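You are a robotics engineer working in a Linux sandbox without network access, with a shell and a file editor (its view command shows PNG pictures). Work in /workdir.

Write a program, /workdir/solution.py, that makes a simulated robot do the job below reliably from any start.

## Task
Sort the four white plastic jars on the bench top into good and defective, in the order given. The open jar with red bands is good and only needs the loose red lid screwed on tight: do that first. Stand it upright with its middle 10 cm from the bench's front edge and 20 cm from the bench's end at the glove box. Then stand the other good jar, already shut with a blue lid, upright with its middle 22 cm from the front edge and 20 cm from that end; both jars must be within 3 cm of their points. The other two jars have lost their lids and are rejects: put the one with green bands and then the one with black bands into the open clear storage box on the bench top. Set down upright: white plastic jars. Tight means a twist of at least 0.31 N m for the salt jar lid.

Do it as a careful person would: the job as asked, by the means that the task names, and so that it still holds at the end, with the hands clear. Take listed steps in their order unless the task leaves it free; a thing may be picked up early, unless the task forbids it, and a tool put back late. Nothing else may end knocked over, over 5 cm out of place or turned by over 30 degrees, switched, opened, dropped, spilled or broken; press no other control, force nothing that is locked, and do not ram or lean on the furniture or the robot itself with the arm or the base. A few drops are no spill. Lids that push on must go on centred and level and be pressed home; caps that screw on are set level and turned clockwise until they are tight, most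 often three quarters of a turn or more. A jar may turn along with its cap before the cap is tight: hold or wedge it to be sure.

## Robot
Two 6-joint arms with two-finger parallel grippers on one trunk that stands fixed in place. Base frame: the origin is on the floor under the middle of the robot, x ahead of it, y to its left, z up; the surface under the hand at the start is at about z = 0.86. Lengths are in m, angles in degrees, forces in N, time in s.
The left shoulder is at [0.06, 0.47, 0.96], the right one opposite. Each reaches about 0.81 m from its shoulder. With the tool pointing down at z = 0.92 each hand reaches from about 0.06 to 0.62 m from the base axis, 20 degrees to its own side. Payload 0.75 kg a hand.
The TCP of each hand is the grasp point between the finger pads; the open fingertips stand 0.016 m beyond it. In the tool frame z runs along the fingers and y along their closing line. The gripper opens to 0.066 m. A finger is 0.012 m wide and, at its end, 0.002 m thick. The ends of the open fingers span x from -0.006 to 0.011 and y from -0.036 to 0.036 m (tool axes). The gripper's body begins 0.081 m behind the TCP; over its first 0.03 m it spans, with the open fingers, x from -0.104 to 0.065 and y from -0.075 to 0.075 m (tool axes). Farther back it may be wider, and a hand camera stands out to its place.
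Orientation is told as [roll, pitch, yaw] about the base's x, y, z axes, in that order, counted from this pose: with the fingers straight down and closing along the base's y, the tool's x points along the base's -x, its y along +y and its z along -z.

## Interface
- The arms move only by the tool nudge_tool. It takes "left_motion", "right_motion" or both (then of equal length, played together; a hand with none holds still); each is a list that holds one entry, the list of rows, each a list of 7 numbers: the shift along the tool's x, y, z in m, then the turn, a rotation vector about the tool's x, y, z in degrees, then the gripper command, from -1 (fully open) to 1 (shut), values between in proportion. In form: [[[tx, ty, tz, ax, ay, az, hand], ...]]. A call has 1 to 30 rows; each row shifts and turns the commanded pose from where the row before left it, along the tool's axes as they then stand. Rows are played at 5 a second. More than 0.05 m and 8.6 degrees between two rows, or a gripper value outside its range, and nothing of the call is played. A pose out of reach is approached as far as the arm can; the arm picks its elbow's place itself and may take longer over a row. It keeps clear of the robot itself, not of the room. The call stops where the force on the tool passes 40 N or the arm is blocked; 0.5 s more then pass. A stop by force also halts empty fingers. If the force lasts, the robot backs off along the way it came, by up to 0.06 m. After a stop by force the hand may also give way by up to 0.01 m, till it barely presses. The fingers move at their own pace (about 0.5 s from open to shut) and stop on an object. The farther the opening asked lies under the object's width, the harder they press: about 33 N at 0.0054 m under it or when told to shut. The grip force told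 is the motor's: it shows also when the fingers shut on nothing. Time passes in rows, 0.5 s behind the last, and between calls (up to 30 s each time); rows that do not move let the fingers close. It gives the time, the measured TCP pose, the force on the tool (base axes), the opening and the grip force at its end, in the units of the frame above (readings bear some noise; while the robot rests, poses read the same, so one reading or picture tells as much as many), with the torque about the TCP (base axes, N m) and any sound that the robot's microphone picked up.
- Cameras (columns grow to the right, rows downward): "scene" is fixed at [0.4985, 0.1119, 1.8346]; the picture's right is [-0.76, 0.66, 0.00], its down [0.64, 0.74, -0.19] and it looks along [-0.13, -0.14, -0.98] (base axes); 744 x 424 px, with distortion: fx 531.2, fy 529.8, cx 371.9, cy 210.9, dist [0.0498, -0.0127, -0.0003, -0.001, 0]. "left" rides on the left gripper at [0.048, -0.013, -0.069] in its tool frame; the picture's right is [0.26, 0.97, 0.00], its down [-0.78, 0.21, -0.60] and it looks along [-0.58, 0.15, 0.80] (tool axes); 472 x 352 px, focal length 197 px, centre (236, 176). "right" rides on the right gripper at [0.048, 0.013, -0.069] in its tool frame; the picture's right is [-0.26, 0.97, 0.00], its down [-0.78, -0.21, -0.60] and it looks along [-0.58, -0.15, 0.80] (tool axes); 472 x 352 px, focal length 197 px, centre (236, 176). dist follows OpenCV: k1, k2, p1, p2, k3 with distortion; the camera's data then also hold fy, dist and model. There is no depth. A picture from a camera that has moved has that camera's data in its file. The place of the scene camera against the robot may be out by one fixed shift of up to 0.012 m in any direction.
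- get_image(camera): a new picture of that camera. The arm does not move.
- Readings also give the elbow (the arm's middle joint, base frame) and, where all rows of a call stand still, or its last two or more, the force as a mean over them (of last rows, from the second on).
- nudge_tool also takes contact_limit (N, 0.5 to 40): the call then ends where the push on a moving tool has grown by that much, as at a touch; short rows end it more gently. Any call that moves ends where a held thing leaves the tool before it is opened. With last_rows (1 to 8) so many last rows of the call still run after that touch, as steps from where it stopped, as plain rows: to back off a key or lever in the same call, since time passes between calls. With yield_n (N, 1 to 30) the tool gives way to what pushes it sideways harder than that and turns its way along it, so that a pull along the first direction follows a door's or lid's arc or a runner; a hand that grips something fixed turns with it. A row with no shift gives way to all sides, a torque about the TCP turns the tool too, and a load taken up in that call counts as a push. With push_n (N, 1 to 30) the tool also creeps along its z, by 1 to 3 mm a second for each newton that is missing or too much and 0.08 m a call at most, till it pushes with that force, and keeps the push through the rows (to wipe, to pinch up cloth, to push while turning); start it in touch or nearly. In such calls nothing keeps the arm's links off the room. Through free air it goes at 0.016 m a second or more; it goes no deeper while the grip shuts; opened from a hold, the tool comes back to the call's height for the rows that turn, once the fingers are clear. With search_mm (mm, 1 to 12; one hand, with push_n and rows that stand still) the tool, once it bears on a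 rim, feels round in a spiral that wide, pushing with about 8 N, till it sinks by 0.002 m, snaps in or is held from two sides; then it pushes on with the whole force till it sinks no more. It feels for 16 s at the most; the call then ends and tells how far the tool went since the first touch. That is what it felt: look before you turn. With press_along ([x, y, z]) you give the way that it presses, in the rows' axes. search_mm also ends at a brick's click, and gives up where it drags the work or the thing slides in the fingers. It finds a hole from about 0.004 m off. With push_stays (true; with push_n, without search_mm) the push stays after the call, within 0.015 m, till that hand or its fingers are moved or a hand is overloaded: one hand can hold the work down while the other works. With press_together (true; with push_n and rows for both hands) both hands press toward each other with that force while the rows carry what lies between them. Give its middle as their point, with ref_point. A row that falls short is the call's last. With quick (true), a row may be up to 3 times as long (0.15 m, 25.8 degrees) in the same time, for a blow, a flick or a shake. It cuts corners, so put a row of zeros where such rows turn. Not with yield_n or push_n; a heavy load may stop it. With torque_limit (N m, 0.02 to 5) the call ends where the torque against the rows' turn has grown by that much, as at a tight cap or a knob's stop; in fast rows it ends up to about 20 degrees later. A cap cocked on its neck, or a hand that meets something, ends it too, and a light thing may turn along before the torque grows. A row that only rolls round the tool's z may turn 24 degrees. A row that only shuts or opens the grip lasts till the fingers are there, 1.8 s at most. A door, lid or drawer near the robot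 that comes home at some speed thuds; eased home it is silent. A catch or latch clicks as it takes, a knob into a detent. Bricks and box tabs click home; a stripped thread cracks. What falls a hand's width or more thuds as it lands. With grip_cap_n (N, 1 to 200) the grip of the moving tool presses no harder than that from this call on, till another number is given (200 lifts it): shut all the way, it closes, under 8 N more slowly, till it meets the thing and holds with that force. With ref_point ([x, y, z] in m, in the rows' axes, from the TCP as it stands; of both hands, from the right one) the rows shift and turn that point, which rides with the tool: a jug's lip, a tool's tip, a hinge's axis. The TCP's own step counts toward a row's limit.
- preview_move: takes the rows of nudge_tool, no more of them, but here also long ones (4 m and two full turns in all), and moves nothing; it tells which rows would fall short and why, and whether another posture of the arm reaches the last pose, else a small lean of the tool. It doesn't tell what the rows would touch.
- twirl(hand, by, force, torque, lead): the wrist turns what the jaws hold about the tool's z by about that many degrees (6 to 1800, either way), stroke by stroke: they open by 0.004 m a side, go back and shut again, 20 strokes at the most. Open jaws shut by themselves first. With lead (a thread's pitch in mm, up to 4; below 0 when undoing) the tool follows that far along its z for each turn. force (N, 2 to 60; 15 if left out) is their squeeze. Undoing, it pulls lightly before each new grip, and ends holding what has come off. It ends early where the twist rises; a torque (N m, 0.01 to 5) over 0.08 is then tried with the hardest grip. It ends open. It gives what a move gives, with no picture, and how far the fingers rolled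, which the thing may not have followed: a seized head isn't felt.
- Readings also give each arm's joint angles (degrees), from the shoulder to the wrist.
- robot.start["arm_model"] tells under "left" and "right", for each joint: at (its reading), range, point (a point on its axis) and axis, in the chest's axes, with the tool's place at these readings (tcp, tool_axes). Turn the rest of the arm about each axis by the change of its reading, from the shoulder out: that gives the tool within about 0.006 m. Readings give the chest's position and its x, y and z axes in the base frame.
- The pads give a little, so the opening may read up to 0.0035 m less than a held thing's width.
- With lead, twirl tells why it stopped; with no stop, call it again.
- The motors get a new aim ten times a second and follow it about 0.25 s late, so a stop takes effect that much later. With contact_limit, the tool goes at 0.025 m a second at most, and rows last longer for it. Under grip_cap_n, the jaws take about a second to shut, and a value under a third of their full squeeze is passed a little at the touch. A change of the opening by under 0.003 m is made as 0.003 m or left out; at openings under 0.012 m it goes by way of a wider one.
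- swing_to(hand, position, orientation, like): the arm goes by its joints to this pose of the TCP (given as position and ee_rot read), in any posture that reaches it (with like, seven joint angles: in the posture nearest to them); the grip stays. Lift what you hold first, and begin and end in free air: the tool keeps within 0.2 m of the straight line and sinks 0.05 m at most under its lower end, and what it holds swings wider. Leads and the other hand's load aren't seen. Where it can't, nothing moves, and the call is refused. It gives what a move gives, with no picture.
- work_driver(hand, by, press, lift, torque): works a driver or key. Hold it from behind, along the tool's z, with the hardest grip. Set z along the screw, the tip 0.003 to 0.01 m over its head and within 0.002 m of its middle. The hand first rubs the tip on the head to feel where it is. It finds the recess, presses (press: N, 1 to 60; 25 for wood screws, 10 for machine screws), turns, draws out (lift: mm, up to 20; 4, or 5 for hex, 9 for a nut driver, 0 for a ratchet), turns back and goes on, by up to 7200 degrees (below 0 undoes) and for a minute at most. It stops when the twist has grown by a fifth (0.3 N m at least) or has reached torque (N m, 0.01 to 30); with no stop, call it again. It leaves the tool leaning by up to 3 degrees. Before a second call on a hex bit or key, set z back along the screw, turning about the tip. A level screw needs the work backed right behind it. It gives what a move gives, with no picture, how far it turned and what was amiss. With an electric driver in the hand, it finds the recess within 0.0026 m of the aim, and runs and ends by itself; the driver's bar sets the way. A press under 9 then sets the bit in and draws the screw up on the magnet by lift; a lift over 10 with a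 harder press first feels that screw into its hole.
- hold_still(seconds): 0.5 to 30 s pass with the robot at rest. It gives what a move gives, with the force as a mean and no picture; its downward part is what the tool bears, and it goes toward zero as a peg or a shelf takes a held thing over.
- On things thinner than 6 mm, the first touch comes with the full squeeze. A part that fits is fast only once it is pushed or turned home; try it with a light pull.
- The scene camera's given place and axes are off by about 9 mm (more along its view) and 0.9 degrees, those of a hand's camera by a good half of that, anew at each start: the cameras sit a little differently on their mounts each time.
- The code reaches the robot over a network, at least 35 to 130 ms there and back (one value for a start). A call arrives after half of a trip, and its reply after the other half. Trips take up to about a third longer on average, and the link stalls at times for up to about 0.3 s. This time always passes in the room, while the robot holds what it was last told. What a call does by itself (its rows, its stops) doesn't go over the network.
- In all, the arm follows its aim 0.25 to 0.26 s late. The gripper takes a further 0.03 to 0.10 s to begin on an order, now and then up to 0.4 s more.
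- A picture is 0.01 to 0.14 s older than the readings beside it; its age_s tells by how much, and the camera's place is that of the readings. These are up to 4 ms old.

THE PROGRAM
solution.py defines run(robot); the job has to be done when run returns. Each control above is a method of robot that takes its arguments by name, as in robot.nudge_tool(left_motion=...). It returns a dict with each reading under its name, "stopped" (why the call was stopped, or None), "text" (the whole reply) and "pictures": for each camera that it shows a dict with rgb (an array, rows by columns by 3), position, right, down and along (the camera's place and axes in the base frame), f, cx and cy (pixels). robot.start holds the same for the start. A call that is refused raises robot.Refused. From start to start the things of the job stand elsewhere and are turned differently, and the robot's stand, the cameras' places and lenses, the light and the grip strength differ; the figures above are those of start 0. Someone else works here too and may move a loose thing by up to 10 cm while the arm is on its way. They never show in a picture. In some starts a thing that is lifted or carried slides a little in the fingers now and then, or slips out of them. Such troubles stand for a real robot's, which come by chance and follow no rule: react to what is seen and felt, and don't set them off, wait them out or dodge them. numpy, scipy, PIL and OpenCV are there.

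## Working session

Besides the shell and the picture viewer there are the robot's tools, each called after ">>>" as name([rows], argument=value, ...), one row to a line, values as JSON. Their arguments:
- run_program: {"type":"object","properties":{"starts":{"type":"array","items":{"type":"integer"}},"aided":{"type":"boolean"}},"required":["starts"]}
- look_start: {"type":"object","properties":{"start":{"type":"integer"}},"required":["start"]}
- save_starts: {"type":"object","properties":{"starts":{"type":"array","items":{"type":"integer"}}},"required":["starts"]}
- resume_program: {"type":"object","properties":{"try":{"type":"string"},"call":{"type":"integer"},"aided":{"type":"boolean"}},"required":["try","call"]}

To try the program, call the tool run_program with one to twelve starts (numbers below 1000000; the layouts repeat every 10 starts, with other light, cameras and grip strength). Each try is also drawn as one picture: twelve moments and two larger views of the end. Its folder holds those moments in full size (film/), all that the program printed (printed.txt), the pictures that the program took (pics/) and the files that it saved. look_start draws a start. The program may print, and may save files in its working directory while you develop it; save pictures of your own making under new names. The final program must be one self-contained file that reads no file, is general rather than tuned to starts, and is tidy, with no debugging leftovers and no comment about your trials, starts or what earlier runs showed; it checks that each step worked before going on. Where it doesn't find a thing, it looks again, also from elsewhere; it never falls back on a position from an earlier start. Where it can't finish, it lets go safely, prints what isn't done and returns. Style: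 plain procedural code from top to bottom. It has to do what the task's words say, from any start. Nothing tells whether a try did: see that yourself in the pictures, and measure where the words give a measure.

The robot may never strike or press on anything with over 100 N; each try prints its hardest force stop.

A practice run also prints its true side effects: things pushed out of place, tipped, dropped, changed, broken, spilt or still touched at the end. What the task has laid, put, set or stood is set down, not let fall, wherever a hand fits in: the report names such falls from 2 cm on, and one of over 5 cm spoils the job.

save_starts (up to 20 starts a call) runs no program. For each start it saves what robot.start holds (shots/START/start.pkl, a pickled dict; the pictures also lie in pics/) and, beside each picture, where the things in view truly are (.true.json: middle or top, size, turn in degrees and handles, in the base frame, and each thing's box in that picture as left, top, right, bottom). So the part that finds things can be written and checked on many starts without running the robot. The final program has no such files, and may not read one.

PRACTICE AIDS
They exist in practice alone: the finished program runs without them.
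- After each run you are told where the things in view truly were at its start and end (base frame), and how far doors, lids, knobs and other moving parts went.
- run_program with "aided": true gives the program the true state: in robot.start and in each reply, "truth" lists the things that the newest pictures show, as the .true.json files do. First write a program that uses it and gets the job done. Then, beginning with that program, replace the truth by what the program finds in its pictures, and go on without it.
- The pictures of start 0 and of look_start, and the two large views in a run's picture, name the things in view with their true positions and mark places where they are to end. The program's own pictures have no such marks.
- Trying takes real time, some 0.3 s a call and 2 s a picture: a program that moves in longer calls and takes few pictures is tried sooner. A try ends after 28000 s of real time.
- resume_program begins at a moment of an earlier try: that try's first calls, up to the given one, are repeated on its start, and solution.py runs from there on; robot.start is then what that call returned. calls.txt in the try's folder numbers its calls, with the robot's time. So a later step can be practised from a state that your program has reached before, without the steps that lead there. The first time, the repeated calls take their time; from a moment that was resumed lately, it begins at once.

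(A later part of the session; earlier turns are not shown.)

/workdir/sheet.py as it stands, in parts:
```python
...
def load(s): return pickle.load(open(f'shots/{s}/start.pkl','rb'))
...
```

```bash
cd /workdir && cat src/a_head.py src/b_kin.py src/c_vis.py
```

```text
"""Sort four jars: cap and stand the two good ones, put the two rejects into the box.

The program fits the outlines of jars, lid, box and its own fingers to its pictures. One least-squares
estimate holds both where the things are and how far arms and cameras are off their readings.
Every step is planned on that estimate, checked by a close look, and checked again when it is done.
Lengths are in metres and angles in radians unless a name or comment says otherwise.
"""
import cv2
import numpy as np
from scipy.ndimage import map_coordinates
from scipy.spatial.transform import Rotation

DEG = np.pi / 180
UP = np.array([0.0, 0.0, 1.0])
HANDS = ("left", "right")
BENCH_Z = 0.86
JARS = ("salt", "blue", "green", "black")
TITLES = {"salt": "the jar with red bands", "blue": "the jar with the blue lid", "green": "the jar with green bands",
          "black": "the jar with black bands", "lid": "the red lid", "box": "the storage box"}

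# Shapes: profiles as (radius, height), the box as (half width, half length, height).
BODY = [(0.0275, 0.0), (0.0301, 0.003), (0.0301, 0.060), (0.0278, 0.066), (0.0235, 0.074)]
NECK = [(0.0227, 0.074), (0.0227, 0.093)]
COLLAR = [(0.0248, 0.0755), (0.0248, 0.078)]
LID = [(0.0254, 0.0), (0.0255, 0.015), (0.0246, 0.016)]
LID_SEAT = 0.080
BOX = [(0.064, 0.120, 0.0), (0.0745, 0.131, 0.103)]
BOX_FLOOR = 0.005
# Each fingertip's outline as the hand camera sees it, in tool axes, with y counted from the gripping face.
FINGERTIPS = np.array([[[-25.7, 12.5, -15], [-1.1, -1.0, 12.9], [7.8, 0.8, 18.0], [14.5, 14.8, -15]],
                       [[-12.1, -3.1, -15], [-1.3, -0.2, 15.7], [8.4, -0.5, 16.6], [15.0, -14.0, -15]]]) / 1000

# The arms: upper arm (ahead, up), forearm, wrist to TCP; joint senses against the model used here.
UPPER_ARM, FOREARM, HAND_LENGTH = (0.05955, 0.3), 0.3, 0.1997
SENSE = {"left": np.array([-1, 1, 1, -1, 1, -1]), "right": np.ones(6)}
REAL_JOINTS = [0, 1, 3, 4, 5, 6]
FINGERS_DOWN = np.diag([-1.0, 1.0, -1.0])
FULL_OPENING = 0.066


class Trouble(Exception):
    """A step that did not work."""


# ---------------------------------------------------------------- kinematics

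def turn(axis, angle):
    """Rotation matrices about the axis 0, 1 or 2 for an array of angles."""
    angle = np.asarray(angle, float)
    matrix = np.zeros(angle.shape + (3, 3))
    i, j = (axis + 1) % 3, (axis + 2) % 3
    matrix[..., axis, axis] = 1
    matrix[..., i, i] = matrix[..., j, j] = np.cos(angle)
    matrix[..., j, i] = np.sin(angle)
    matrix[..., i, j] = -np.sin(angle)
    return matrix


def from_vector(vector):
    return Rotation.from_rotvec(vector).as_matrix()


def to_vector(matrix):
    return Rotation.from_matrix(matrix).as_rotvec()


def apply(matrix, vector):
    return (matrix @ np.asarray(vector, float)[..., None])[..., 0]


def wrap(angle):
    return (angle + np.pi) % (2 * np.pi) - np.pi


def length(vector):
    return np.linalg.norm(vector, axis=-1)


def aim(tilt, heading):
    """Tool axes with a level closing line and the fingers tilted from straight down toward the heading."""
    return turn(2, heading) @ turn(1, -np.asarray(tilt)) @ FINGERS_DOWN


def forward(q):
    """TCP, tool axes, wrist and elbow, counted from the shoulder, for an array of joint vectors."""
    waist = turn(2, q[..., 0])
    elbow = waist @ turn(1, q[..., 1]) @ np.array([UPPER_ARM[0], 0, UPPER_ARM[1]])
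    forearm = waist @ turn(1, q[..., 1] + q[..., 2])
    wrist = elbow + FOREARM * forearm[..., 2]
    axes = forearm @ turn(2, q[..., 3]) @ turn(1, q[..., 4]) @ turn(2, q[..., 5])
    return wrist + HAND_LENGTH * axes[..., 2], axes, wrist, elbow


def inverse(tcp, axes, bend):
    """Joint vectors for poses counted from the shoulder; bend is the sign of the wrist's pitch. NaN out of reach."""
    wrist = tcp - HAND_LENGTH * axes[..., 2]
    upper, crook, span = np.hypot(*UPPER_ARM), np.arctan2(*UPPER_ARM), length(wrist)
    with np.errstate(invalid="ignore"):
        at_shoulder = np.arccos((upper ** 2 + span ** 2 - FOREARM ** 2) / (2 * upper * span))
        at_elbow = np.arccos((upper ** 2 + FOREARM ** 2 - span ** 2) / (2 * upper * FOREARM))
    waist = np.arctan2(wrist[..., 1], wrist[..., 0])
    shoulder = np.arctan2(length(wrist[..., :2]), wrist[..., 2]) - at_shoulder - crook
    elbow = np.pi - at_elbow + crook
    rest = np.swapaxes(turn(2, waist) @ turn(1, shoulder + elbow), -1, -2) @ axes
    return np.stack([waist, shoulder, elbow, np.arctan2(bend * rest[..., 1, 2], bend * rest[..., 0, 2]),
                     bend * np.arccos(np.clip(rest[..., 2, 2], -1, 1)),
                     np.arctan2(bend * rest[..., 2, 1], -bend * rest[..., 2, 0])], axis=-1)


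def joints_near(tcp, axes, guess):
    """The joint vector next to the guess that gives this pose; it also works with a straight wrist."""
    q = np.array(guess, float)
    for _ in range(4):
        tcps, frames = forward(q + 1e-5 * np.eye(7, 6, -1))[:2]
        slope = np.c_[tcps[1:] - tcps[0], 0.2 * to_vector(frames[1:] @ frames[0].T)].T / 1e-5
        error = np.r_[tcp - tcps[0], 0.2 * to_vector(axes @ frames[0].T)]
        q += np.linalg.solve(slope.T @ slope + 1e-4 * np.eye(6), slope.T @ error)
    return q


def arm_errors(world, hand):
    """The 18 estimated errors of an arm: joint zeros, base shift, base turn, camera shift, camera turn."""
    return world["x"][world["slot"][hand]]


def true_tool(world, hand, q, errors=None):
    """Where the TCP, the tool's axes, the wrist and the elbow truly are at the read joint angles q."""
    errors = arm_errors(world, hand) if errors is None else errors
    tcp, axes, wrist, elbow = forward(q + errors[..., :6])
    lean, origin = from_vector(errors[..., 9:12]), world["shoulder"][hand] + errors[..., 6:9]
    return origin + apply(lean, tcp), lean @ axes, origin + apply(lean, wrist), origin + apply(lean, elbow)


def true_joints(world, hand, tcp, axes, bend):
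    """The joint readings at which the tool truly has this pose."""
    errors = arm_errors(world, hand)
    lean = from_vector(errors[9:12])
    return wrap(inverse((tcp - world["shoulder"][hand] - errors[6:9]) @ lean, lean.T @ axes, bend) - errors[:6])


def tool_now(world, hand):
    return true_tool(world, hand, world["q"][hand])[:2]


# ---------------------------------------------------------------- the estimate

def add_unknowns(world, name, value, spread):
    """Gives the name a fresh set of unknowns; what was measured under its earlier set stays as it is."""
    count = len(world["x"])
    world["slot"][name] = np.arange(count, count + len(value))
    world["x"] = np.r_[world["x"], value]
    world["prior"] = np.r_[world["prior"], value]
    world["spread"] = np.r_[world["spread"], spread]


def note_place(world, name, place, spread=0.01, floor=0.0):
    """Notes a thing as standing upright near the place (x, y) or (x, y, yaw)."""
    yaw = place[2] if len(place) > 2 else 0.0
    add_unknowns(world, name, [place[0], place[1], BENCH_Z + floor, 0, 0, yaw],
                 [spread, spread, 1e-5, 1e-5, 1e-5, 0.1 if name == "box" else 1e-5])


def pose_in(world, slot):
    return world["x"][slot[:3]], from_vector(world["x"][slot[3:]])


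def place_of(world, name):
    return world["x"][world["slot"][name][:3]]


def things(world):
    return [name for name in JARS + ("lid", "box") if name in world["slot"]]


def camera_pose(world, view, errors=None):
    """The view's camera in the base frame, or in the tool's for a view of what the hand holds."""
    camera = view["camera"]
    errors = world["x"][world["slot"][camera]] if errors is None else errors
    place, axes = world["mount"][camera]
    place, axes = place + errors[..., -6:-3], from_vector(errors[..., -3:]) @ axes
    if camera == "scene" or view["in_hand"]:
        return place, axes
    tcp, tool = true_tool(world, camera, view["q"], errors)[:2]
    return tcp + apply(tool, place), tool @ axes


def project(view, pose, points):
    """Pixels and depths of the points."""
    local = (points - pose[0]) @ pose[1]
    depth = local[..., 2]
    x, y = local[..., 0] / np.maximum(depth, 1e-3), local[..., 1] / np.maximum(depth, 1e-3)
    if view["dist"] is not None:
        k1, k2, p1, p2, k3 = view["dist"]
        r2 = np.minimum(x * x + y * y, 1.5)
        gain = 1 + r2 * (k1 + r2 * (k2 + r2 * k3))
        x, y = x * gain + 2 * p1 * x * y + p2 * (r2 + 2 * x * x), y * gain + p1 * (r2 + 2 * y * y) + 2 * p2 * x * y
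    return np.stack([x, y], axis=-1) * view["focal"] + view["centre"], depth


def linearise(world, view, edges):
    """Pixels of the edges' model points, the unknowns that they hang on, and their slopes by those unknowns
    and by a small shift and turn of the camera."""
    own = world["slot"][view["camera"]]
    places, frames = camera_pose(world, view, world["x"][own] + 1e-5 * np.eye(len(own) + 1, len(own), -1))
    chain = np.c_[places[1:] - places[0], to_vector(frames[1:] @ frames[0].T)].T / 1e-5
    pose = places[0], frames[0]
    unknowns = np.concatenate([own] + [edge["slot"] for edge in edges])
    pixels, by_unknown, by_camera = [], [], []
    for number, edge in enumerate(edges):
        origin, axes = pose_in(world, edge["slot"])
        arms = edge["points"] @ axes.T
        local = (origin + arms - pose[0]) @ pose[1]
        across = pose[1].T[:2] - (local[:, :2] / local[:, 2:])[..., None] * pose[1][:, 2]
        by_point = across * view["focal"][:, None] / local[:, 2, None, None]
        camera = -np.concatenate([by_point, np.cross((origin + arms - pose[0])[:, None], by_point)], axis=2)
        slope = np.zeros((len(arms), 2, len(unknowns)))
        slope[..., :len(own)] = camera @ chain
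        first = len(own) + 6 * number
        slope[..., first:first + 6] = np.concatenate([by_point, np.cross(arms[:, None], by_point)], axis=2)
        pixels.append(project(view, pose, origin + arms)[0])
        by_unknown.append(slope)
        by_camera.append(camera)
    return np.concatenate(pixels), unknowns, np.concatenate(by_unknown), np.concatenate(by_camera)


def evidence(world, view, edges, tolerance=0.6):
    """What the edges measured in one view say about the unknowns, as a matrix and vector of normal equations."""
    matrix, vector = np.zeros((len(world["x"]),) * 2), np.zeros(len(world["x"]))
    if not edges:
        return matrix, vector
    pixels, unknowns, slope, by_camera = linearise(world, view, edges)
    normals, found, trust = (np.concatenate([edge[key] for edge in edges]) for key in ("normals", "found", "trust"))
    miss = ((found - pixels) * normals).sum(axis=1)
    rows = (normals[..., None] * np.concatenate([slope, by_camera], axis=2)).sum(axis=1)
    weight = trust / (1 + (miss / tolerance) ** 2)
    full, side = rows.T @ (rows * weight[:, None]), rows.T @ (weight * miss)
    wobble = np.r_[[3e-4] * 3, [1e-3] * 3] * (0.3 if view["in_hand"] or view["camera"] == "scene" else 1)
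    share = full[:-6, -6:] @ np.linalg.inv(full[-6:, -6:] + np.diag(wobble ** -2))
    np.add.at(matrix, np.ix_(unknowns, unknowns), full[:-6, :-6] - share @ full[-6:, :-6])
    np.add.at(vector, unknowns, side[:-6] - share @ side[-6:])
    return matrix, vector


def knowledge(world):
    """The normal equations of the priors and of all views taken in so far."""
    matrix, vector = np.diag(world["spread"] ** -2), (world["prior"] - world["x"]) / world["spread"] ** 2
    for view, edges in world["seen"]:
        more = evidence(world, view, edges)
        matrix, vector = matrix + more[0], vector + more[1]
    return matrix, vector


# ---------------------------------------------------------------- outlines in pictures

def make_view(world, camera, picture):
    """A picture with its camera's data and the colour channels that the things stand out in."""
    rgb = np.asarray(picture["rgb"], np.float32)
    red, green, blue = rgb[..., 0], rgb[..., 1], rgb[..., 2]
    total = red + green + blue + 30
    white = np.log(total)
    groove = cv2.morphologyEx(white, cv2.MORPH_BLACKHAT, np.ones((5, 5) if camera == "scene" else (9, 9)))
    colour = (rgb.max(axis=2) - rgb.min(axis=2)) / total
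    view = {"camera": camera, "in_hand": False, "dist": picture.get("dist"), "size": np.array(white.shape[::-1]),
            "focal": np.array([picture["f"], picture.get("fy", picture["f"])]),
            "centre": np.array([picture["cx"], picture["cy"]]) - 0.5,
            "channels": {"white": white, "dark": -np.log(np.minimum(total, 360) + 45), "bench": 6 * (blue - (red + green) / 2) / total,
                         "red": np.maximum(red - np.maximum(green, blue), 0) / 80, "blue": np.maximum(blue - red, 0) / 80,
                         "green": np.maximum(green - np.maximum(red, blue), 0) / 30,
                         "black": 2 * groove * np.clip(1.5 - 12 * colour, 0, 1)},
            "hidden": np.zeros(white.shape, np.uint8)}
    if camera != "scene":
        place, axes = world["mount"][camera]
        tool = Rotation.from_matrix(np.c_[picture["right"], picture["down"], picture["along"]]).as_matrix() @ axes.T
        view["q"] = joints_near(picture["position"] - tool @ place - world["shoulder"][camera], tool, world["q"][camera])
        view["opening"] = world["opening"][camera]
    hide_robot(world, view)
    return view


def fingertips(opening):
    return FINGERTIPS + np.array([1, -1])[:, None, None] * np.array([0, opening / 2, 0])


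def hide_robot(world, view):
    """Marks the pixels that the arms and the camera's own fingers cover."""
    pose = camera_pose(world, view)
    for hand in HANDS:
        if hand != view["camera"]:
            centres, radii = arm_spheres(world, hand, world["q"][hand], world["opening"][hand])
            pixels, depths = project(view, pose, centres)
            for pixel, depth, radius in zip(pixels, depths, radii):
                if depth > 0.03 and length(pixel - view["centre"]) < 600:
                    cv2.circle(view["hidden"], tuple(int(v) for v in pixel), int(view["focal"][0] * radius / depth) + 2, 1, -1)
    if view["camera"] != "scene":
        mount = camera_pose(world, dict(view, in_hand=True))
        for tip in fingertips(view["opening"]):
            a, b, c, d = project(view, mount, tip)[0]
            corners = np.array([b + 900 * (a - b) / length(a - b), b, c, c + 900 * (d - c) / length(d - c)]).astype(np.int32)
            cv2.fillPoly(view["hidden"], [corners], 1)
            cv2.polylines(view["hidden"], [corners], False, 1, 7)


def sample(image, pixels):
    return map_coordinates(image, [pixels[..., 1], pixels[..., 0]], order=1, mode="nearest")


def in_sight(view, pixels):
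    inside = ((pixels > 3) & (pixels < view["size"] - 4)).all(axis=-1)
    index = np.clip(np.nan_to_num(pixels), 0, view["size"] - 1).astype(int)
    return inside & (view["hidden"][index[..., 1], index[..., 0]] == 0)


def lathe(profile, count, lift=0.0):
    angles = np.arange(count) * 2 * np.pi / count
    return np.concatenate([np.c_[r * np.cos(angles), r * np.sin(angles), np.full(count, z + lift)] for r, z in profile])


def solids(world, name, count=72):
    """A thing as convex parts: their corner points and the channel that shows their outline."""
    if name == "box":
        corner = lathe([(0.012, 0)], count // 3)
        return [(np.concatenate([corner + np.sign(corner + 1e-9) * [x - 0.012, y - 0.012, 0] + z * UP for x, y, z in BOX]), "white")]
    if name == "lid":
        return [(lathe(LID, count), "red")]
    if name in world["lids"]:
        return [(lathe(BODY, count), "white"), (lathe(LID, count, LID_SEAT), world["lids"][name])]
    return [(lathe(BODY, count), "white"), (lathe(NECK, count), "white"), (lathe(COLLAR, count), None)]


def outward(pixels, middle):
    along = np.gradient(pixels, axis=0)
    normals = np.c_[along[:, 1], -along[:, 0]] / (length(along)[:, None] + 1e-9)
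    return normals * np.sign(((pixels - middle) * normals).sum())


def outlines(world, view, names):
    """Points along the things' visible outlines, as the estimate expects them in this view."""
    pose = camera_pose(world, view)
    if names == ["fingers"]:
        edges = []
        for tip in fingertips(view["opening"]):
            for start, end, share in zip(tip, tip[1:], (np.linspace(0, 0.9, 16), np.linspace(0.25, 0.75, 6), np.linspace(0.1, 1, 16))):
                points = start + share[:, None] * (end - start)
                pixels = project(view, pose, points)[0]
                edges.append({"name": "fingers", "slot": world["slot"]["fingers"], "channel": "dark", "points": points,
                              "pixels": pixels, "normals": outward(pixels, project(view, pose, tip.mean(axis=0))[0])})
        return edges
    parts = []
    for name in (names if view["in_hand"] else things(world)):
        slot = world["slot"]["held" if view["in_hand"] else name]
        origin, axes = pose_in(world, slot)
        for corners, channel in solids(world, name):
            pixels, depths = project(view, pose, origin + corners @ axes.T)
            if depths.min() < 0.02:
                continue
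            loop = cv2.convexHull(pixels.astype(np.float32), returnPoints=False)[:, 0]
            loop = np.r_[loop, loop[0]]
            way = np.r_[0, np.cumsum(length(np.diff(pixels[loop], axis=0)))]
            stops = np.linspace(0, way[-1], int(np.clip(way[-1] / 2.5, 12, 140)), endpoint=False)
            points = np.stack([np.interp(stops, way, corners[loop, k]) for k in range(3)], axis=1)
            pixels = project(view, pose, origin + points @ axes.T)[0]
            parts.append({"name": name, "slot": slot, "channel": channel, "points": points, "pixels": pixels,
                          "normals": outward(pixels, pixels.mean(axis=0)), "depth": depths.mean()})
    edges = []
    for part in parts:
        if part["name"] not in names or part["channel"] is None:
            continue
        keep = in_sight(view, part["pixels"])
        capping = part["name"] != "lid" and part["channel"] != "white"
        if capping:
            keep &= part["points"][:, 2] > LID_SEAT + 0.0003
        for other in parts:
            same = other["name"] == part["name"]
            behind = not same and other["depth"] > part["depth"] and (part["channel"] != "white" or other["name"] in ("box", "lid"))
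            if other is not part and not (same and capping) and not behind:
                keep &= ((part["pixels"][:, None] - other["pixels"]) * other["normals"]).sum(axis=2).max(axis=1) > 1.5
        if keep.any():
            edges.append(dict(part, **{key: part[key][keep] for key in ("points", "pixels", "normals")}))
    return edges


def measure(view, edges, reach):
    """Looks across each outline point, up to reach pixels either way, for the step from thing to background."""
    steps = np.arange(-reach - 1, reach + 1.01, 0.5)
    middles = (steps[:-3] + steps[3:]) / 2
    for edge in edges:
        lines = edge["pixels"][:, None] + edge["normals"][:, None] * steps[:, None]
        sideways = (edge["normals"][:, ::-1] * [-1, 1])[:, None]
        values = sum(sample(view["channels"][edge["channel"]], lines + k * sideways) for k in (-1, 0, 1)) / 3
        drop = values[:, :-3] - values[:, 3:]
        best = np.clip((drop * np.exp(-0.35 * (middles / reach) ** 2)).argmax(axis=1), 1, len(middles) - 2)
        before, peak, after = (drop[np.arange(len(best)), best + k] for k in (-1, 0, 1))
        offset = middles[best] + 0.5 * np.clip(0.5 * (before - after) / np.minimum(before - 2 * peak + after, -1e-6), -1, 1)
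        edge["found"] = edge["pixels"] + edge["normals"] * offset[:, None]
        edge["trust"] = np.clip(peak / 0.15, 0, 1) * (0.3 if edge["name"] == "box" else 1)
        edge["good"] = (np.abs(offset) < (1.5 if edge["name"] == "box" else 0.9)) & (peak > 0.06)
    return edges


def contrast(view, channel, pixels, normals, blur):
    """How clearly the channel falls outward at the pixels, from -0.5 to 1."""
    if (channel, blur) not in view["channels"]:
        smooth = cv2.GaussianBlur(view["channels"][channel], (0, 0), blur)
        view["channels"][channel, blur] = np.stack(np.gradient(smooth)[::-1], axis=-1) * blur
    index = np.clip(np.nan_to_num(pixels) + 0.5, 0, view["size"] - 1).astype(int)
    fall = -(view["channels"][channel, blur][index[..., 1], index[..., 0]] * normals).sum(axis=-1)
    return np.clip(fall / 0.08, -0.5, 1) * (np.abs(index - pixels) < 1).all(axis=-1)


def rough_fit(world, view, names, covariance):
    """Tries many draws from the estimate's uncertainty and moves the estimate to the one that suits the view best."""
    edges = outlines(world, view, names)
    if not edges:
        return
    pixels, unknowns, slope, _ = linearise(world, view, edges)
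    root = np.linalg.cholesky(covariance)
    shifts = slope.reshape(-1, len(unknowns)) @ root[unknowns]
    basis, sizes, ways = np.linalg.svd(shifts / np.sqrt(len(pixels)), full_matrices=False)
    loose = sizes > 0.7
    if not loose.any():
        return
    shifts = (basis[:, loose] * sizes[loose] * np.sqrt(len(pixels))).T
    ends = np.cumsum([0] + [len(edge["points"]) for edge in edges])
    random = np.random.default_rng(0)
    best = np.zeros((1, loose.sum()))
    for width, blur in ((None, 4), (6, 4), (3, 2), (1.5, 2)):
        scatter = 1.3 if width is None else np.minimum(width / sizes[loose], 0.8)
        draws = np.r_[best, best[random.integers(len(best), size=2500)] + scatter * random.normal(size=(2500, loose.sum()))]
        moved = pixels + (draws @ shifts).reshape(len(draws), -1, 2)
        score = sum(contrast(view, edge["channel"], moved[:, a:b], edge["normals"], blur).sum(axis=1)
                    for edge, a, b in zip(edges, ends, ends[1:])) / len(pixels) - 0.004 * (draws ** 2).sum(axis=1)
        best = draws[np.argsort(-score)[:12]]
    world["x"] = world["x"] + root @ ways[loose].T @ best[0]


def take_in(world, view, names):
    """Fits the named things to the view and keeps the edges of those that fit well in the estimate.
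    Returns for each thing in sight the share of its outline that was found."""
    matrix, vector = knowledge(world)
    start = world["x"].copy()
    shares, trusted = {}, list(names)
    for _ in range(2):
        rough_fit(world, view, trusted, np.linalg.inv(matrix))
        for reach in (6, 4, 3, 2, 2):
            edges = measure(view, outlines(world, view, trusted), reach)
            for _ in range(2):
                more = evidence(world, view, edges, reach / 3)
                world["x"] = world["x"] + np.linalg.solve(matrix + more[0], vector + more[1] - matrix @ (world["x"] - start))
        edges = measure(view, outlines(world, view, trusted), 2)
        for name in trusted:
            good = np.concatenate([edge["good"] for edge in edges if edge["name"] == name] + [[]])
            if len(good) >= 20:
                shares[name] = good.mean()
        fitting = [name for name in trusted if shares.get(name, 0) > 0.5]
        if fitting and not any(name in shares and name not in fitting for name in trusted):
            bare = {key: value for key, value in view.items() if key not in ("channels", "hidden")}
            world["seen"].append((bare, [edge for edge in edges if edge["name"] in fitting]))
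            return shares
        world["x"], trusted = start.copy(), fitting
        if not trusted:
            break
    return shares


# ---------------------------------------------------------------- searching for things

def likeness(world, view, name, places, floor=0.0):
    """For an array of places (x, y, yaw): how well the thing would fit the view there, and how much of it is in sight."""
    pose = camera_pose(world, view)
    origins = np.c_[places[:, :2], np.full(len(places), BENCH_Z + floor)][:, None]
    parts = solids(world, name, 18)
    corners = np.concatenate([points for points, channel in parts if channel == parts[0][1]])
    pixels, depths = project(view, pose, origins + corners @ np.swapaxes(turn(2, places[:, 2]), 1, 2))
    ways = lathe([(1, 0)], 20)[:, :2]
    hull = np.take_along_axis(pixels, (pixels @ ways.T).argmax(axis=1)[..., None], axis=1)
    sides = np.roll(hull, -1, axis=1) - hull
    weights = length(sides)[..., None]
    normals = (sides[..., ::-1] * [1, -1] / (weights + 1e-9))[:, :, None]
    count = 8 if name == "box" else 2
    points = hull[:, :, None] + sides[:, :, None] * ((np.arange(count) + 0.5) / count)[:, None]
    weights = weights * in_sight(view, points) / (weights.sum(axis=1, keepdims=True) * count + 1e-9)
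    weights = weights * (depths.min(axis=1) > 0.03)[:, None, None]
    blur = (1.5 if view["camera"] == "scene" else 2) * (2 if name == "box" else 1)
    score = (contrast(view, parts[0][1], points, normals, blur) * weights).sum(axis=(1, 2))
    sight = weights.sum(axis=(1, 2))
    if name != "box":
        channel = "red" if name in ("salt", "lid") else name
        ring = (0.015, 0.016) if name == "lid" else (0.015, 0.096) if name in world["lids"] else (0.0245, 0.077)
        marks = project(view, pose, origins + lathe([ring], 16))[0]
        tint = np.clip(sample(cv2.dilate(view["channels"][channel], np.ones((3, 3))), marks) / 0.5, 0, 1) * in_sight(view, marks)
        tint = np.sort(tint, axis=1)[:, 5 if ring[0] > 0.02 else 0:].mean(axis=1)
        score = np.sqrt(np.maximum(score, 0) * tint) * (depths.min(axis=1) > 0.03)
    return score, sight


def search(world, views, name, near=None, radius=0.15, floor=0.0):
    """The place (x, y, yaw) within the arms' reach where the thing suits the views best, and its score."""
    step = 0.012 if name == "box" else 0.006
    yaws = np.arange(0, np.pi, 8 * DEG) if name == "box" else [0.0]
    places = np.stack(np.meshgrid(np.arange(0.2, 0.8, step), np.arange(-0.65, 0.6, step), yaws), axis=-1).reshape(-1, 3)
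    keep = np.min([length(places[:, :2] - world["shoulder"][hand][:2]) for hand in HANDS], axis=0) < 0.83
    if near is not None:
        keep &= length(places[:, :2] - near[:2]) < radius
    for other in things(world):
        if other not in (name, "box"):
            keep &= length(places[:, :2] - place_of(world, other)[:2]) > 0.045
    places = places[keep]
    for _ in range(2):
        fits = np.concatenate([np.sum([likeness(world, view, name, some, floor) for view in views], axis=0)
                               for some in np.array_split(places, len(places) // 4000 + 1)], axis=1)
        score = fits[0] / np.maximum(fits[1], 0.35 * len(views) + 0.45)
        best = places[np.argsort(-score)[:12]]
        around = np.stack(np.meshgrid(*[np.linspace(-0.5, 0.5, 5) * step] * 2, np.linspace(-4, 4, 5) * DEG if name == "box" else [0.0]), axis=-1)
        places = (best[:, None] + around.reshape(-1, 3)).reshape(-1, 3)
    return best[0], score.max()


def edge_score(world, views, points, inward):
    """For arrays of lines on the bench top: how clearly bench lies on their inward side and floor on the other."""
    score = sight = 0
    for view in views:
        pose = camera_pose(world, view)
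        lines = points - 0.02 * UP * (((points - pose[0]) * inward).sum(axis=-1, keepdims=True) > 0)
        (inner, depths), (outer, _) = project(view, pose, lines + 0.004 * inward), project(view, pose, lines - 0.004 * inward)
        seen = in_sight(view, inner) & in_sight(view, outer) & (depths > 0.05)
        tint = cv2.GaussianBlur(view["channels"]["bench"], (0, 0), 0.8)
        score = score + (np.clip((sample(tint, inner) - sample(tint, outer)) / 0.2, -1, 1) * seen).sum(axis=-1)
        sight = sight + seen.sum(axis=-1)
    return score / np.maximum(sight, 0.5 * points.shape[-2])


def find_corner(world, views):
    """The bench's corner at the glove box as (x, y, yaw), and the score of the less clear of its two edges."""
    fronts, yaws = (grid.ravel() for grid in np.meshgrid(np.arange(0.15, 0.55, 0.002), np.arange(-10, 10.1, 0.5) * DEG))
    frames = turn(2, yaws)
    origins = np.c_[fronts, np.zeros(len(fronts)), np.full(len(fronts), BENCH_Z)]
    lines = origins[:, None] + np.linspace(-0.6, 0.4, 80)[:, None] * frames[:, None, :, 1]
    front_score = edge_score(world, views, lines, frames[:, None, :, 0])
    origin, frame = origins[front_score.argmax()], frames[front_score.argmax()]
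    corners = origin + np.arange(0.1, 0.85, 0.002)[:, None] * frame[:, 1]
    end_score = edge_score(world, views, corners[:, None] + np.linspace(0.01, 0.28, 60)[:, None] * frame[:, 0], -frame[:, 1])
    return np.r_[corners[end_score.argmax(), :2], yaws[front_score.argmax()]], min(front_score.max(), end_score.max())
```

```bash
cd /workdir && cat src/d_clear.py src/e_state.py src/f_move.py src/g_survey.py exp.py off.py
```

```text
# ---------------------------------------------------------------- clearance

# The hand as spheres (x, y, z, radius) in tool axes; a finger's y is counted from its gripping face.
FINGER_SPHERES = np.array([(3, 1, 11, 5), (2, 4, -2, 8), (7, 9, -19, 10), (-7, 9, -19, 10), (15, 15, -39, 13),
                           (-15, 15, -39, 13), (14, 17, -61, 14), (-14, 17, -61, 14)]) / 1000
BODY_SPHERES = np.array([(x, y, -91, 17) for x in (-10, 10) for y in (-63, -42, -21, 0, 21, 42, 63)]
                        + [(x, y, z, 17) for x, z in ((-88, -110), (-80, -126), (-66, -120)) for y in (-9, 9)]
                        + [(-45, 0, -124, 16), (34, 0, -90, 11), (0, 0, -122, 31), (0, 0, -160, 34), (0, 0, -200, 38)]) / 1000
FOREARM_SPHERES = [(0.17, 0.037), (0.33, 0.035), (0.5, 0.028), (0.67, 0.028), (0.83, 0.034), (1.0, 0.045)]
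UPPER_ARM_SPHERES = [(0.25, 0.05), (0.5, 0.05), (0.75, 0.05), (1.0, 0.07)]
# What is built onto the bench, as low and high corners counted from the bench's corner at the glove box.
FURNITURE = [((0.07, 0.015, 0), (1, 1, 1.2)),               # glove box
             ((0.42, -0.30, 0), (1, 0.02, 0.6)),            # airlock and its panel
             ((0.383, -0.265, 0.145), (0.43, -0.02, 0.185)),  # valve handles
             ((0.331, -0.37, 0.23), (0.49, -0.35, 0.25)),   # handle of the door clamp
             ((0.425, -0.365, 0.08), (1, -0.29, 0.45)),     # airlock door
             ((0.53, -0.40, 0.1), (1, -0.30, 0.4)),         # its handle
             ((0.40, -1.03, 0), (1, -0.79, 0.09)),          # balance
             ((0.49, -1.03, 0), (1, -0.79, 0.4)),           # its draught shield
             ((0.51, -0.79, 0), (0.65, -0.64, 0.1))]        # vial rack


def arm_spheres(world, hand, q, opening):
    """Centres and radii of spheres that cover an arm, the fingers first, for an array of joint vectors."""
    tcp, axes, wrist, elbow = true_tool(world, hand, q)
    finger = FINGER_SPHERES + [0, opening / 2, 0, 0]
    lens = world["mount"][hand][0] + arm_errors(world, hand)[12:15]
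    spheres = np.r_[finger, finger * [1, -1, 1, 1], BODY_SPHERES, [np.r_[lens + [0.002, 0, -0.011], 0.015]]]
    centres = [tcp[..., None, :] + spheres[:, :3] @ np.swapaxes(axes, -1, -2)]
    radii = [spheres[:, 3]]
    for start, end, chain in ((wrist, elbow, FOREARM_SPHERES), (elbow, world["shoulder"][hand], UPPER_ARM_SPHERES)):
        shares, sizes = np.array(chain).T
        centres.append(start[..., None, :] + shares[:, None] * (end - start)[..., None, :])
        radii.append(sizes)
    return np.concatenate(centres, axis=-2), np.concatenate(radii)


def blocks(world, skip):
    """The furniture and the box's walls as (origin, axes, low corner, high corner)."""
    found = []
    if world["corner"] is not None:
        origin, axes = np.r_[world["corner"][:2], BENCH_Z], turn(2, world["corner"][2])
        found += [(origin, axes, np.array(low), np.array(high)) for low, high in FURNITURE]
    if "box" in world["slot"] and "box" not in skip:
        origin, axes = pose_in(world, world["slot"]["box"])
        (inner_x, inner_y, _), (x, y, z) = BOX
        for side in (1, -1):
            for low, high in (((x - 0.005, -y, z / 2), (x, y, z)), ((-x, y - 0.005, z / 2), (x, y, z)),
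                              ((inner_x - 0.002, -y, 0), (x, y, z / 2)), ((-x, inner_y - 0.002, 0), (x, y, z / 2))):
                ends = np.array([low, high]) * [side, side, 1]
                found.append((origin, axes, ends.min(axis=0), ends.max(axis=0)))
    return found


def room_gaps(world, centres, radii, skip):
    """Each sphere's distance from the furniture and from the things that are not to be skipped."""
    gaps = np.full(centres.shape[:-1], 1.0)
    for origin, axes, low, high in blocks(world, skip):
        local = (centres - origin) @ axes
        gaps = np.minimum(gaps, length(np.maximum(np.maximum(low - local, local - high), 0)))
    for name in things(world):
        if name != "box" and name not in skip:
            offset = centres - place_of(world, name)
            for radius, top in [(0.0255, 0.016)] if name == "lid" else [(0.03, 0.068), (0.0255, 0.096)]:
                gaps = np.minimum(gaps, np.hypot(np.maximum(length(offset[..., :2]) - radius, 0), np.maximum(offset[..., 2] - top, 0)))
    return gaps - radii


def other_hand(hand):
    return HANDS[1 - HANDS.index(hand)]


def clearance(world, hand, q, skip=(), other=None):
    """The arm's least distance from anything, for an array of joint vectors; -1 where the joints can't be so.
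    The other arm is taken as it stands, at the joints given as other, or left out if other is False."""
    q = np.asarray(q)
    limits = world["limits"][hand]
    valid = ((q > limits[:, 0] + 4 * DEG) & (q < limits[:, 1] - 4 * DEG)).all(axis=-1) & (q[..., 2] > 20 * DEG)
    centres, radii = arm_spheres(world, hand, q[valid], FULL_OPENING)
    gaps = room_gaps(world, centres, radii, skip)
    above = centres[..., 2] - radii - BENCH_Z
    above[..., :2 * len(FINGER_SPHERES)] += 0.015
    own = length(centres[..., :-10, :2] - world["shoulder"][hand][:2]) - radii[:-10] - 0.08
    least = np.minimum(np.minimum(gaps, above).min(axis=-1), own.min(axis=-1))
    if other is not False:
        idle = other_hand(hand)
        others, sizes = arm_spheres(world, idle, world["q"][idle] if other is None else other, world["opening"][idle])
        between = (centres ** 2).sum(axis=-1)[..., None] + (others ** 2).sum(axis=-1) - 2 * centres @ others.T
        least = np.minimum(least, (np.sqrt(np.maximum(between, 0)) - radii[:, None] - sizes).min(axis=(-1, -2)))
    result = np.full(q.shape[:-1], -1.0)
    result[valid] = least
    return result


# ---------------------------------------------------------------- readings and pictures

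def note_readings(world, reply):
    for hand in HANDS:
        axes = Rotation.from_euler("xyz", reply[hand + "_ee_rot"], degrees=True).as_matrix() @ FINGERS_DOWN
        guess = np.array(reply[hand + "_joint angles"])[REAL_JOINTS] * DEG * SENSE[hand]
        world["q"][hand] = joints_near(np.array(reply[hand + "_position"]) - world["shoulder"][hand], axes, guess)
        world["opening"][hand] = reply[hand + "_opening"]
    world["reply"] = reply


def new_world(robot):
    """All that the program knows, as it stands at the start."""
    start = robot.start
    world = {"robot": robot, "x": np.zeros(0), "prior": np.zeros(0), "spread": np.zeros(0), "slot": {}, "seen": [],
             "shoulder": {}, "limits": {}, "mount": {}, "q": {}, "opening": {}, "lids": {"blue": "blue"},
             "corner": None, "order": {}, "aim": {}, "lean": {}, "trim": {}, "grip": {hand: -1.0 for hand in HANDS}}
    for camera, picture in start["pictures"].items():
        axes = Rotation.from_matrix(np.c_[picture["right"], picture["down"], picture["along"]]).as_matrix()
        world["mount"][camera] = np.array(picture["position"], float), axes
    add_unknowns(world, "scene", np.zeros(6), [0.01] * 3 + [0.012] * 3)
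    add_unknowns(world, "fingers", np.zeros(6), [1e-5] * 6)
    for hand in HANDS:
        model = start["arm_model"][hand]
        world["shoulder"][hand] = np.array(start["chest position"]) + model["point"][1]
        world["limits"][hand] = np.array(model["range"])[REAL_JOINTS] * DEG
        add_unknowns(world, hand, np.zeros(18), np.r_[np.array([1.2, 0.7, 0.7, 3.5, 2.5, 2.5]) * DEG, 0.007, 0.007, 0.004,
                                                     np.array([0.5, 0.5, 0.01]) * DEG, [0.0045] * 3, [0.4 * DEG] * 3])
    note_readings(world, start)
    for hand in HANDS:
        tcp, axes = tool_now(world, hand)
        place, camera_axes = world["mount"][hand]
        world["mount"][hand] = (place - tcp) @ axes, axes.T @ camera_axes
        start_afresh(world, hand)
    return world


def call(world, control, **arguments):
    reply = getattr(world["robot"], control)(**arguments)
    note_readings(world, reply)
    return reply


def look(world, camera):
    return make_view(world, camera, world["robot"].get_image(camera=camera)["pictures"][camera])


# ---------------------------------------------------------------- moving the arms

def softness(q):
    """How far the soft joints sag from their order, and how far friction holds them back when they move."""
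    reach = length(forward(q)[2][:2])
    return (np.array([0, 3.0 * reach, 0.4, 0, 0.15, 0]) * DEG,
            np.array([0.15, 0.5 + 1.2 * reach, 0.45, 0.22, 0.2, 0.18]) * DEG)


def start_afresh(world, hand):
    """Takes the arm's order to be the one that holds it where it is."""
    q = world["q"][hand]
    world["aim"][hand], world["order"][hand] = q.copy(), q - softness(q)[0]
    world["lean"][hand], world["trim"][hand] = np.zeros(6), np.zeros(6)


def send(world, hand, orders, **options):
    """Plays joint orders as rows. Returns why the robot stopped, or None."""
    rows = []
    for order in orders:
        poses = forward(np.array([world["order"][hand], order]))
        parts = int(max(length(poses[0][1] - poses[0][0]) / 0.045, length(to_vector(poses[1][0].T @ poses[1][1])) / (8 * DEG))) + 1
        tcps, frames = forward(np.linspace(world["order"][hand], order, parts + 1))[:2]
        for k in range(parts):
            row = np.r_[(tcps[k + 1] - tcps[k]) @ frames[k], to_vector(frames[k].T @ frames[k + 1]) / DEG, world["grip"][hand]]
            rows.append(row.tolist())
        world["order"][hand] = order
    for first in range(0, len(rows), 30):
        stopped = call(world, "nudge_tool", **{hand + "_motion": [rows[first:first + 30]]}, **options)["stopped"]
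        if stopped:
            start_afresh(world, hand)
            return stopped
    return None


def follow(world, hand, path, **options):
    """Moves through the joint vectors of the path, making up for sag and friction."""
    orders = []
    for q in path:
        world["lean"][hand] = np.clip(world["lean"][hand] + (q - world["aim"][hand]) / (0.12 * DEG), -1, 1)
        world["aim"][hand] = q
        sag, friction = softness(q)
        orders.append(q - sag + world["lean"][hand] * friction + world["trim"][hand])
    return send(world, hand, orders, **options)


def settle(world, hand, within=0.001, tries=8):
    """Corrects joint by joint until the tool rests where it was aimed. Returns how far off it still is."""
    goal = world["aim"][hand]
    for attempt in range(tries + 1):
        tcps, frames = forward(np.array([goal, world["q"][hand]]))[:2]
        miss = length((tcps[1] - tcps[0]) * [1, 1, 0.6])
        if attempt == tries or (miss < within and length(to_vector(frames[0].T @ frames[1])) < within * 10):
            return miss
        error = goal - world["q"][hand]
        error *= np.abs(error) * [0.5, 0.3, 0.4, 0.2, 0.2, 0.06] > within * 0.35
        sag, friction = softness(goal)
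        lean = np.where(error != 0, np.sign(error), world["lean"][hand])
        world["trim"][hand] += error - 0.25 * (lean - world["lean"][hand]) * friction
        world["lean"][hand] = lean
        if send(world, hand, [goal - sag + lean * friction + world["trim"][hand]] * 2):
            return 1.0


def line(world, hand, tcp, axes, step=0.015):
    """The joint vectors along the straight way from where the hand is aimed to the pose."""
    start, frame = true_tool(world, hand, world["aim"][hand])[:2]
    swing = to_vector(axes @ frame.T)
    shares = np.linspace(0, 1, int(max(length(tcp - start) / step, length(swing) / (step * 4))) + 2)[1:, None]
    return true_joints(world, hand, start + shares * (tcp - start), from_vector(shares * swing) @ frame, np.sign(world["aim"][hand][4]))


def slide(world, hand, tcp, axes, step=0.015, **options):
    """Moves the tool straight to the pose. Returns why the robot stopped, or None."""
    path = line(world, hand, tcp, axes, step)
    if not np.isfinite(path).all() or np.abs(np.diff(np.r_[[world["aim"][hand]], path], axis=0)).max() > 30 * DEG:
        return "the way is out of reach"
    return follow(world, hand, path, **options)


def set_grip(world, hand, opening, **options):
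    world["grip"][hand] = float(np.clip(1 - 2 * opening / FULL_OPENING, -1, 1))
    return send(world, hand, [world["order"][hand]] * 3, **options)


def joint_line(start, end):
    return np.linspace(start, end, int(np.abs(end - start).max() / (2.5 * DEG)) + 2)


def free_way(world, hand, goal):
    """Joint vectors to go through, straight from one to the next, that keep the empty hand clear of everything."""
    start = world["q"][hand]
    ends = clearance(world, hand, [start, goal])
    random = np.random.default_rng(0)

    def clear(a, b):
        path = joint_line(a, b)
        tcps = true_tool(world, hand, path)[0]
        near = [np.minimum(0.035, min(gap, 0.02) - 0.003 + 0.15 * length(tcps - true_tool(world, hand, end)[0]))
                for gap, end in zip(ends, (start, goal))]
        return (clearance(world, hand, path) >= np.minimum(*near)).all()

    if clear(start, goal):
        return [goal]
    trees = [[(start, [])], [(goal, [])]]
    for attempt in range(500):
        grow, rest = trees[attempt % 2], trees[1 - attempt % 2]
        base, way = grow[random.integers(len(grow))] if attempt > 60 else grow[0]
        node = base + random.random() * 0.7 * (rest[0][0] - base) + np.array([0, -10, -4, 0, 0, 0]) * DEG
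        node = node + random.normal(size=6) * np.array([8, 10, 12, 12, 15, 20]) * DEG * (0.7 + attempt / 200)
        if clearance(world, hand, [node])[0] < 0.015 or not clear(base, node):
            continue
        grow.append((node, way + [node]))
        for meeting, tail in sorted(rest, key=lambda entry: length(entry[0] - node))[:3]:
            if clear(node, meeting):
                vias = way + [node] + tail[::-1]
                return (vias if attempt % 2 == 0 else vias[::-1]) + [goal]
    raise Trouble(f"no free way for the {hand} hand")


def travel(world, hand, goal):
    """Brings the empty hand to the joint vector by a free way."""
    for via in free_way(world, hand, goal):
        start = world["q"][hand]
        for q in np.linspace(start, via, int((np.abs(via - start) * [1, 1, 1, 0.5, 0.7, 0.4]).max() / (35 * DEG)) + 2)[1:]:
            order = q - softness(q)[0]
            tcp, axes = forward(order)[:2]
            angles = Rotation.from_matrix(axes @ FINGERS_DOWN).as_euler("xyz", degrees=True)
            try:
                stopped = call(world, "swing_to", hand=hand, position=(tcp + world["shoulder"][hand]).tolist(), orientation=angles.tolist(),
                               like=np.insert(order * SENSE[hand] / DEG, 2, 0).tolist())["stopped"]
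            except world["robot"].Refused as refusal:
                stopped = str(refusal)
            start_afresh(world, hand)
            if stopped:
                raise Trouble(f"the {hand} hand was stopped on its way: {stopped}")
            world["aim"][hand], world["order"][hand] = q, order
            world["lean"][hand] = np.clip((q - start) / (2 * DEG), -1, 1)


def park(world, hand):
    """Takes the empty hand back beside its shoulder, out of the other's way and out of the scene camera's view."""
    side = np.sign(world["shoulder"][hand][1])
    home = np.array([-side * 65, -18, 100, 0, 98, 0]) * DEG
    if np.abs(world["q"][hand] - home).max() > 5 * DEG:
        travel(world, hand, home)


# ---------------------------------------------------------------- the survey

def viewpoints(world, hand, target):
    """Joint vectors high over the bench's front from which the hand's camera sees the target."""
    side = np.sign(world["shoulder"][hand][1])
    for reach, waist, height, tilt, aside in ((0.38, 58, 0.29, 0, 15), (0.45, 48, 0.21, -5, -20),
                                              (0.50, 68, 0.22, 18, 20), (0.35, 40, 0.25, 12, -5)):
        tcp = np.r_[world["shoulder"][hand][:2] + reach * turn(2, -side * waist * DEG)[:2, 0], BENCH_Z + height]
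        heading = np.arctan2(target[1] - tcp[1], target[0] + 0.05 - tcp[0]) + side * aside * DEG
        yield true_joints(world, hand, tcp, aim(tilt * DEG, heading), 1)


import pickle
def run(robot):
    world=new_world(robot); log=[]
    def shot(c):
        p=robot.get_image(camera=c)['pictures'][c]; log.append((c,{a:b for a,b in world['reply'].items() if a not in('truth','pictures','text')},p)); return make_view(world,c,p)
    for h in HANDS: park(world,h)
    v=shot('scene')
    for n in('lid','blue','salt','green'): note_place(world,n,search(world,[v],n)[0])
    middle=np.mean([place_of(world,n) for n in things(world)],0)
    for h in HANDS:
        for q in viewpoints(world,h,middle):
            travel(world,h,q); shot(h)
        if h=='left':
            travel(world,h,true_joints(world,h,np.array([.24,.28,1.16]),aim(0,40*DEG),1)); shot(h)
        park(world,h)
    shot('scene')
    pickle.dump((robot.start,log),open('log.pkl','wb'))
import pickle,json,sys,time,types,glob
src=''.join(open(f).read() for f in sorted(glob.glob('src/[a-y]_*.py')))
exec(compile(src,'lib','exec'))
np.set_printoptions(precision=1,suppress=True,linewidth=200,floatmode='fixed',sign=' ')
NAMES={'salt jar':'salt','salt jar lid':'lid','alumina jar':'blue','zirconia jar':'green','carbon black jar':'black','top storage box':'box'}
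CORNER={0:(.28,.45),1:(.23,.55),2:(.28,.45),3:(.28,.5),4:(.23,.45),5:(.23,.45),6:(.38,.45),7:(.23,.55),8:(.23,.55),9:(.23,.55)}
def truth_of(L): return {NAMES[t['name']]:np.array(t['centre'][:2]+[t['yaw']*DEG]) for t in L if t['name'] in NAMES}
def layout(s): return truth_of(json.load(open(f'shots/{s%10}/pics/000_scene.true.json'))['things'])
def overlay(world,view,rgb,names=None,k=2):
    im=cv2.resize(rgb[:,:,::-1],None,fx=k,fy=k,interpolation=cv2.INTER_CUBIC)
    for e in measure(view,outlines(world,view,names or things(world)),2):
        for p,g in zip(e['pixels'],e['good']): cv2.circle(im,tuple(((p+.5)*k-.5).round().astype(int).tolist()),1,(0,255,0) if g else (255,0,255),-1)
    return im
```

View /workdir/start0/pics/000_scene.png

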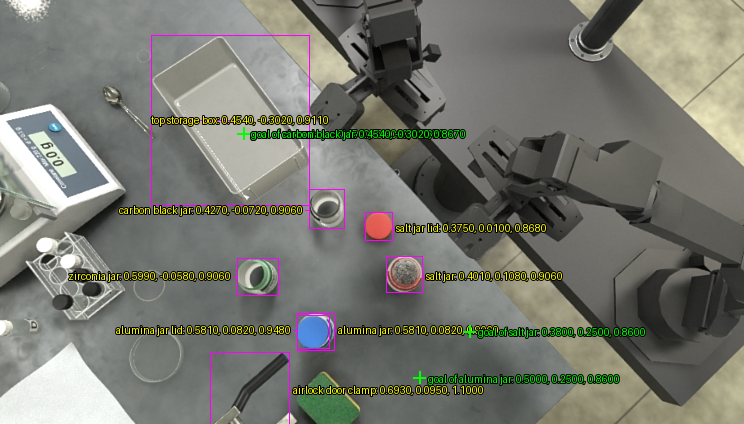

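```bash
cd /workdir && cat t1.py && python3 - <<'E'
import json
d=json.load(open('shots/0/pics/000_scene.true.json'))
for t in d['things']: print(t)
print([k for k in d])
E
```

```text
exec(open('off.py').read())
for s in range(20):
    st=pickle.load(open(f'shots/{s}/start.pkl','rb')); w=new_world(types.SimpleNamespace(start=st)); T=layout(s); t0=time.time()
    v=make_view(w,'scene',st['pictures']['scene']); out=[]
    for n in('lid','blue','salt','green','black','box'):
        p,sc=search(w,[v],n); note_place(w,n,p); out.append('%s %.2f %3.0f'%(n,sc,length(p[:2]-T[n][:2])*1e3))
    sh=take_in(w,v,things(w)); c,cs=find_corner(w,[v])
    print(s,' | '.join(out),np.array([sh.get(n,0)*10 for n in things(w)]).round().astype(int),(c[:2]-CORNER[s%10])*1e3,'%.1f %.2f  %.1fs'%(c[2]/DEG,cs,time.time()-t0))
{'name': 'salt jar', 'centre': [0.401, 0.108, 0.906], 'size': [0.06, 0.06, 0.093], 'yaw': 127.0, 'tilt': 0, 'foot_top_z': [0.86, 0.953], 'box': [386, 256, 422, 292]}
{'name': 'front strip of the bench', 'top': [0.42, -0.6, 0.86], 'size': [2.0, 0.24], 'yaw': -90.0}
{'name': 'alumina jar', 'centre': [0.581, 0.082, 0.906], 'size': [0.06, 0.06, 0.093], 'yaw': -171.0, 'tilt': 0, 'foot_top_z': [0.86, 0.953], 'box': [297, 313, 334, 350]}
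{'name': 'zirconia jar', 'centre': [0.599, -0.058, 0.906], 'size': [0.06, 0.06, 0.093], 'yaw': -111.0, 'tilt': 0, 'foot_top_z': [0.86, 0.953], 'box': [237, 258, 278, 295]}
{'name': 'top storage box', 'centre': [0.454, -0.302, 0.911], 'size': [0.149, 0.262, 0.103], 'yaw': 176.0, 'tilt': 0, 'foot_top_z': [0.86, 0.963], 'box': [151, 35, 309, 205]}
{'name': 'carbon black jar', 'centre': [0.427, -0.072, 0.906], 'size': [0.06, 0.06, 0.093], 'yaw': 33.0, 'tilt': 0, 'foot_top_z': [0.86, 0.953], 'box': [309, 189, 344, 228]}
{'name': 'salt jar lid', 'centre': [0.375, 0.01, 0.868], 'size': [0.051, 0.051, 0.016], 'yaw': -90.0, 'tilt': 0, 'foot_top_z': [0.86, 0.876], 'box': [365, 212, 392, 240]}
{'name': 'alumina jar lid', 'centre': [0.581, 0.082, 0.948], 'size': [0.051, 0.051, 0.016], 'yaw': -171.0, 'tilt': 0, 'foot_top_z': [0.94, 0.956], 'box': [297, 315, 329, 348]}
{'name': 'airlock door clamp', 'centre': [0.693, 0.095, 1.1], 'handles': [[0.645, 0.09, 1.1]], 'moves': 'turns', 'axis': [0.0, 1.0, 0.0], 'pivot': [0.715, 0.1, 1.1], 'now': -0.0, 'shut_open': [0.0, 90.0], 'box': [210, 352, 289, 427]}
['time_s', 'things']
```

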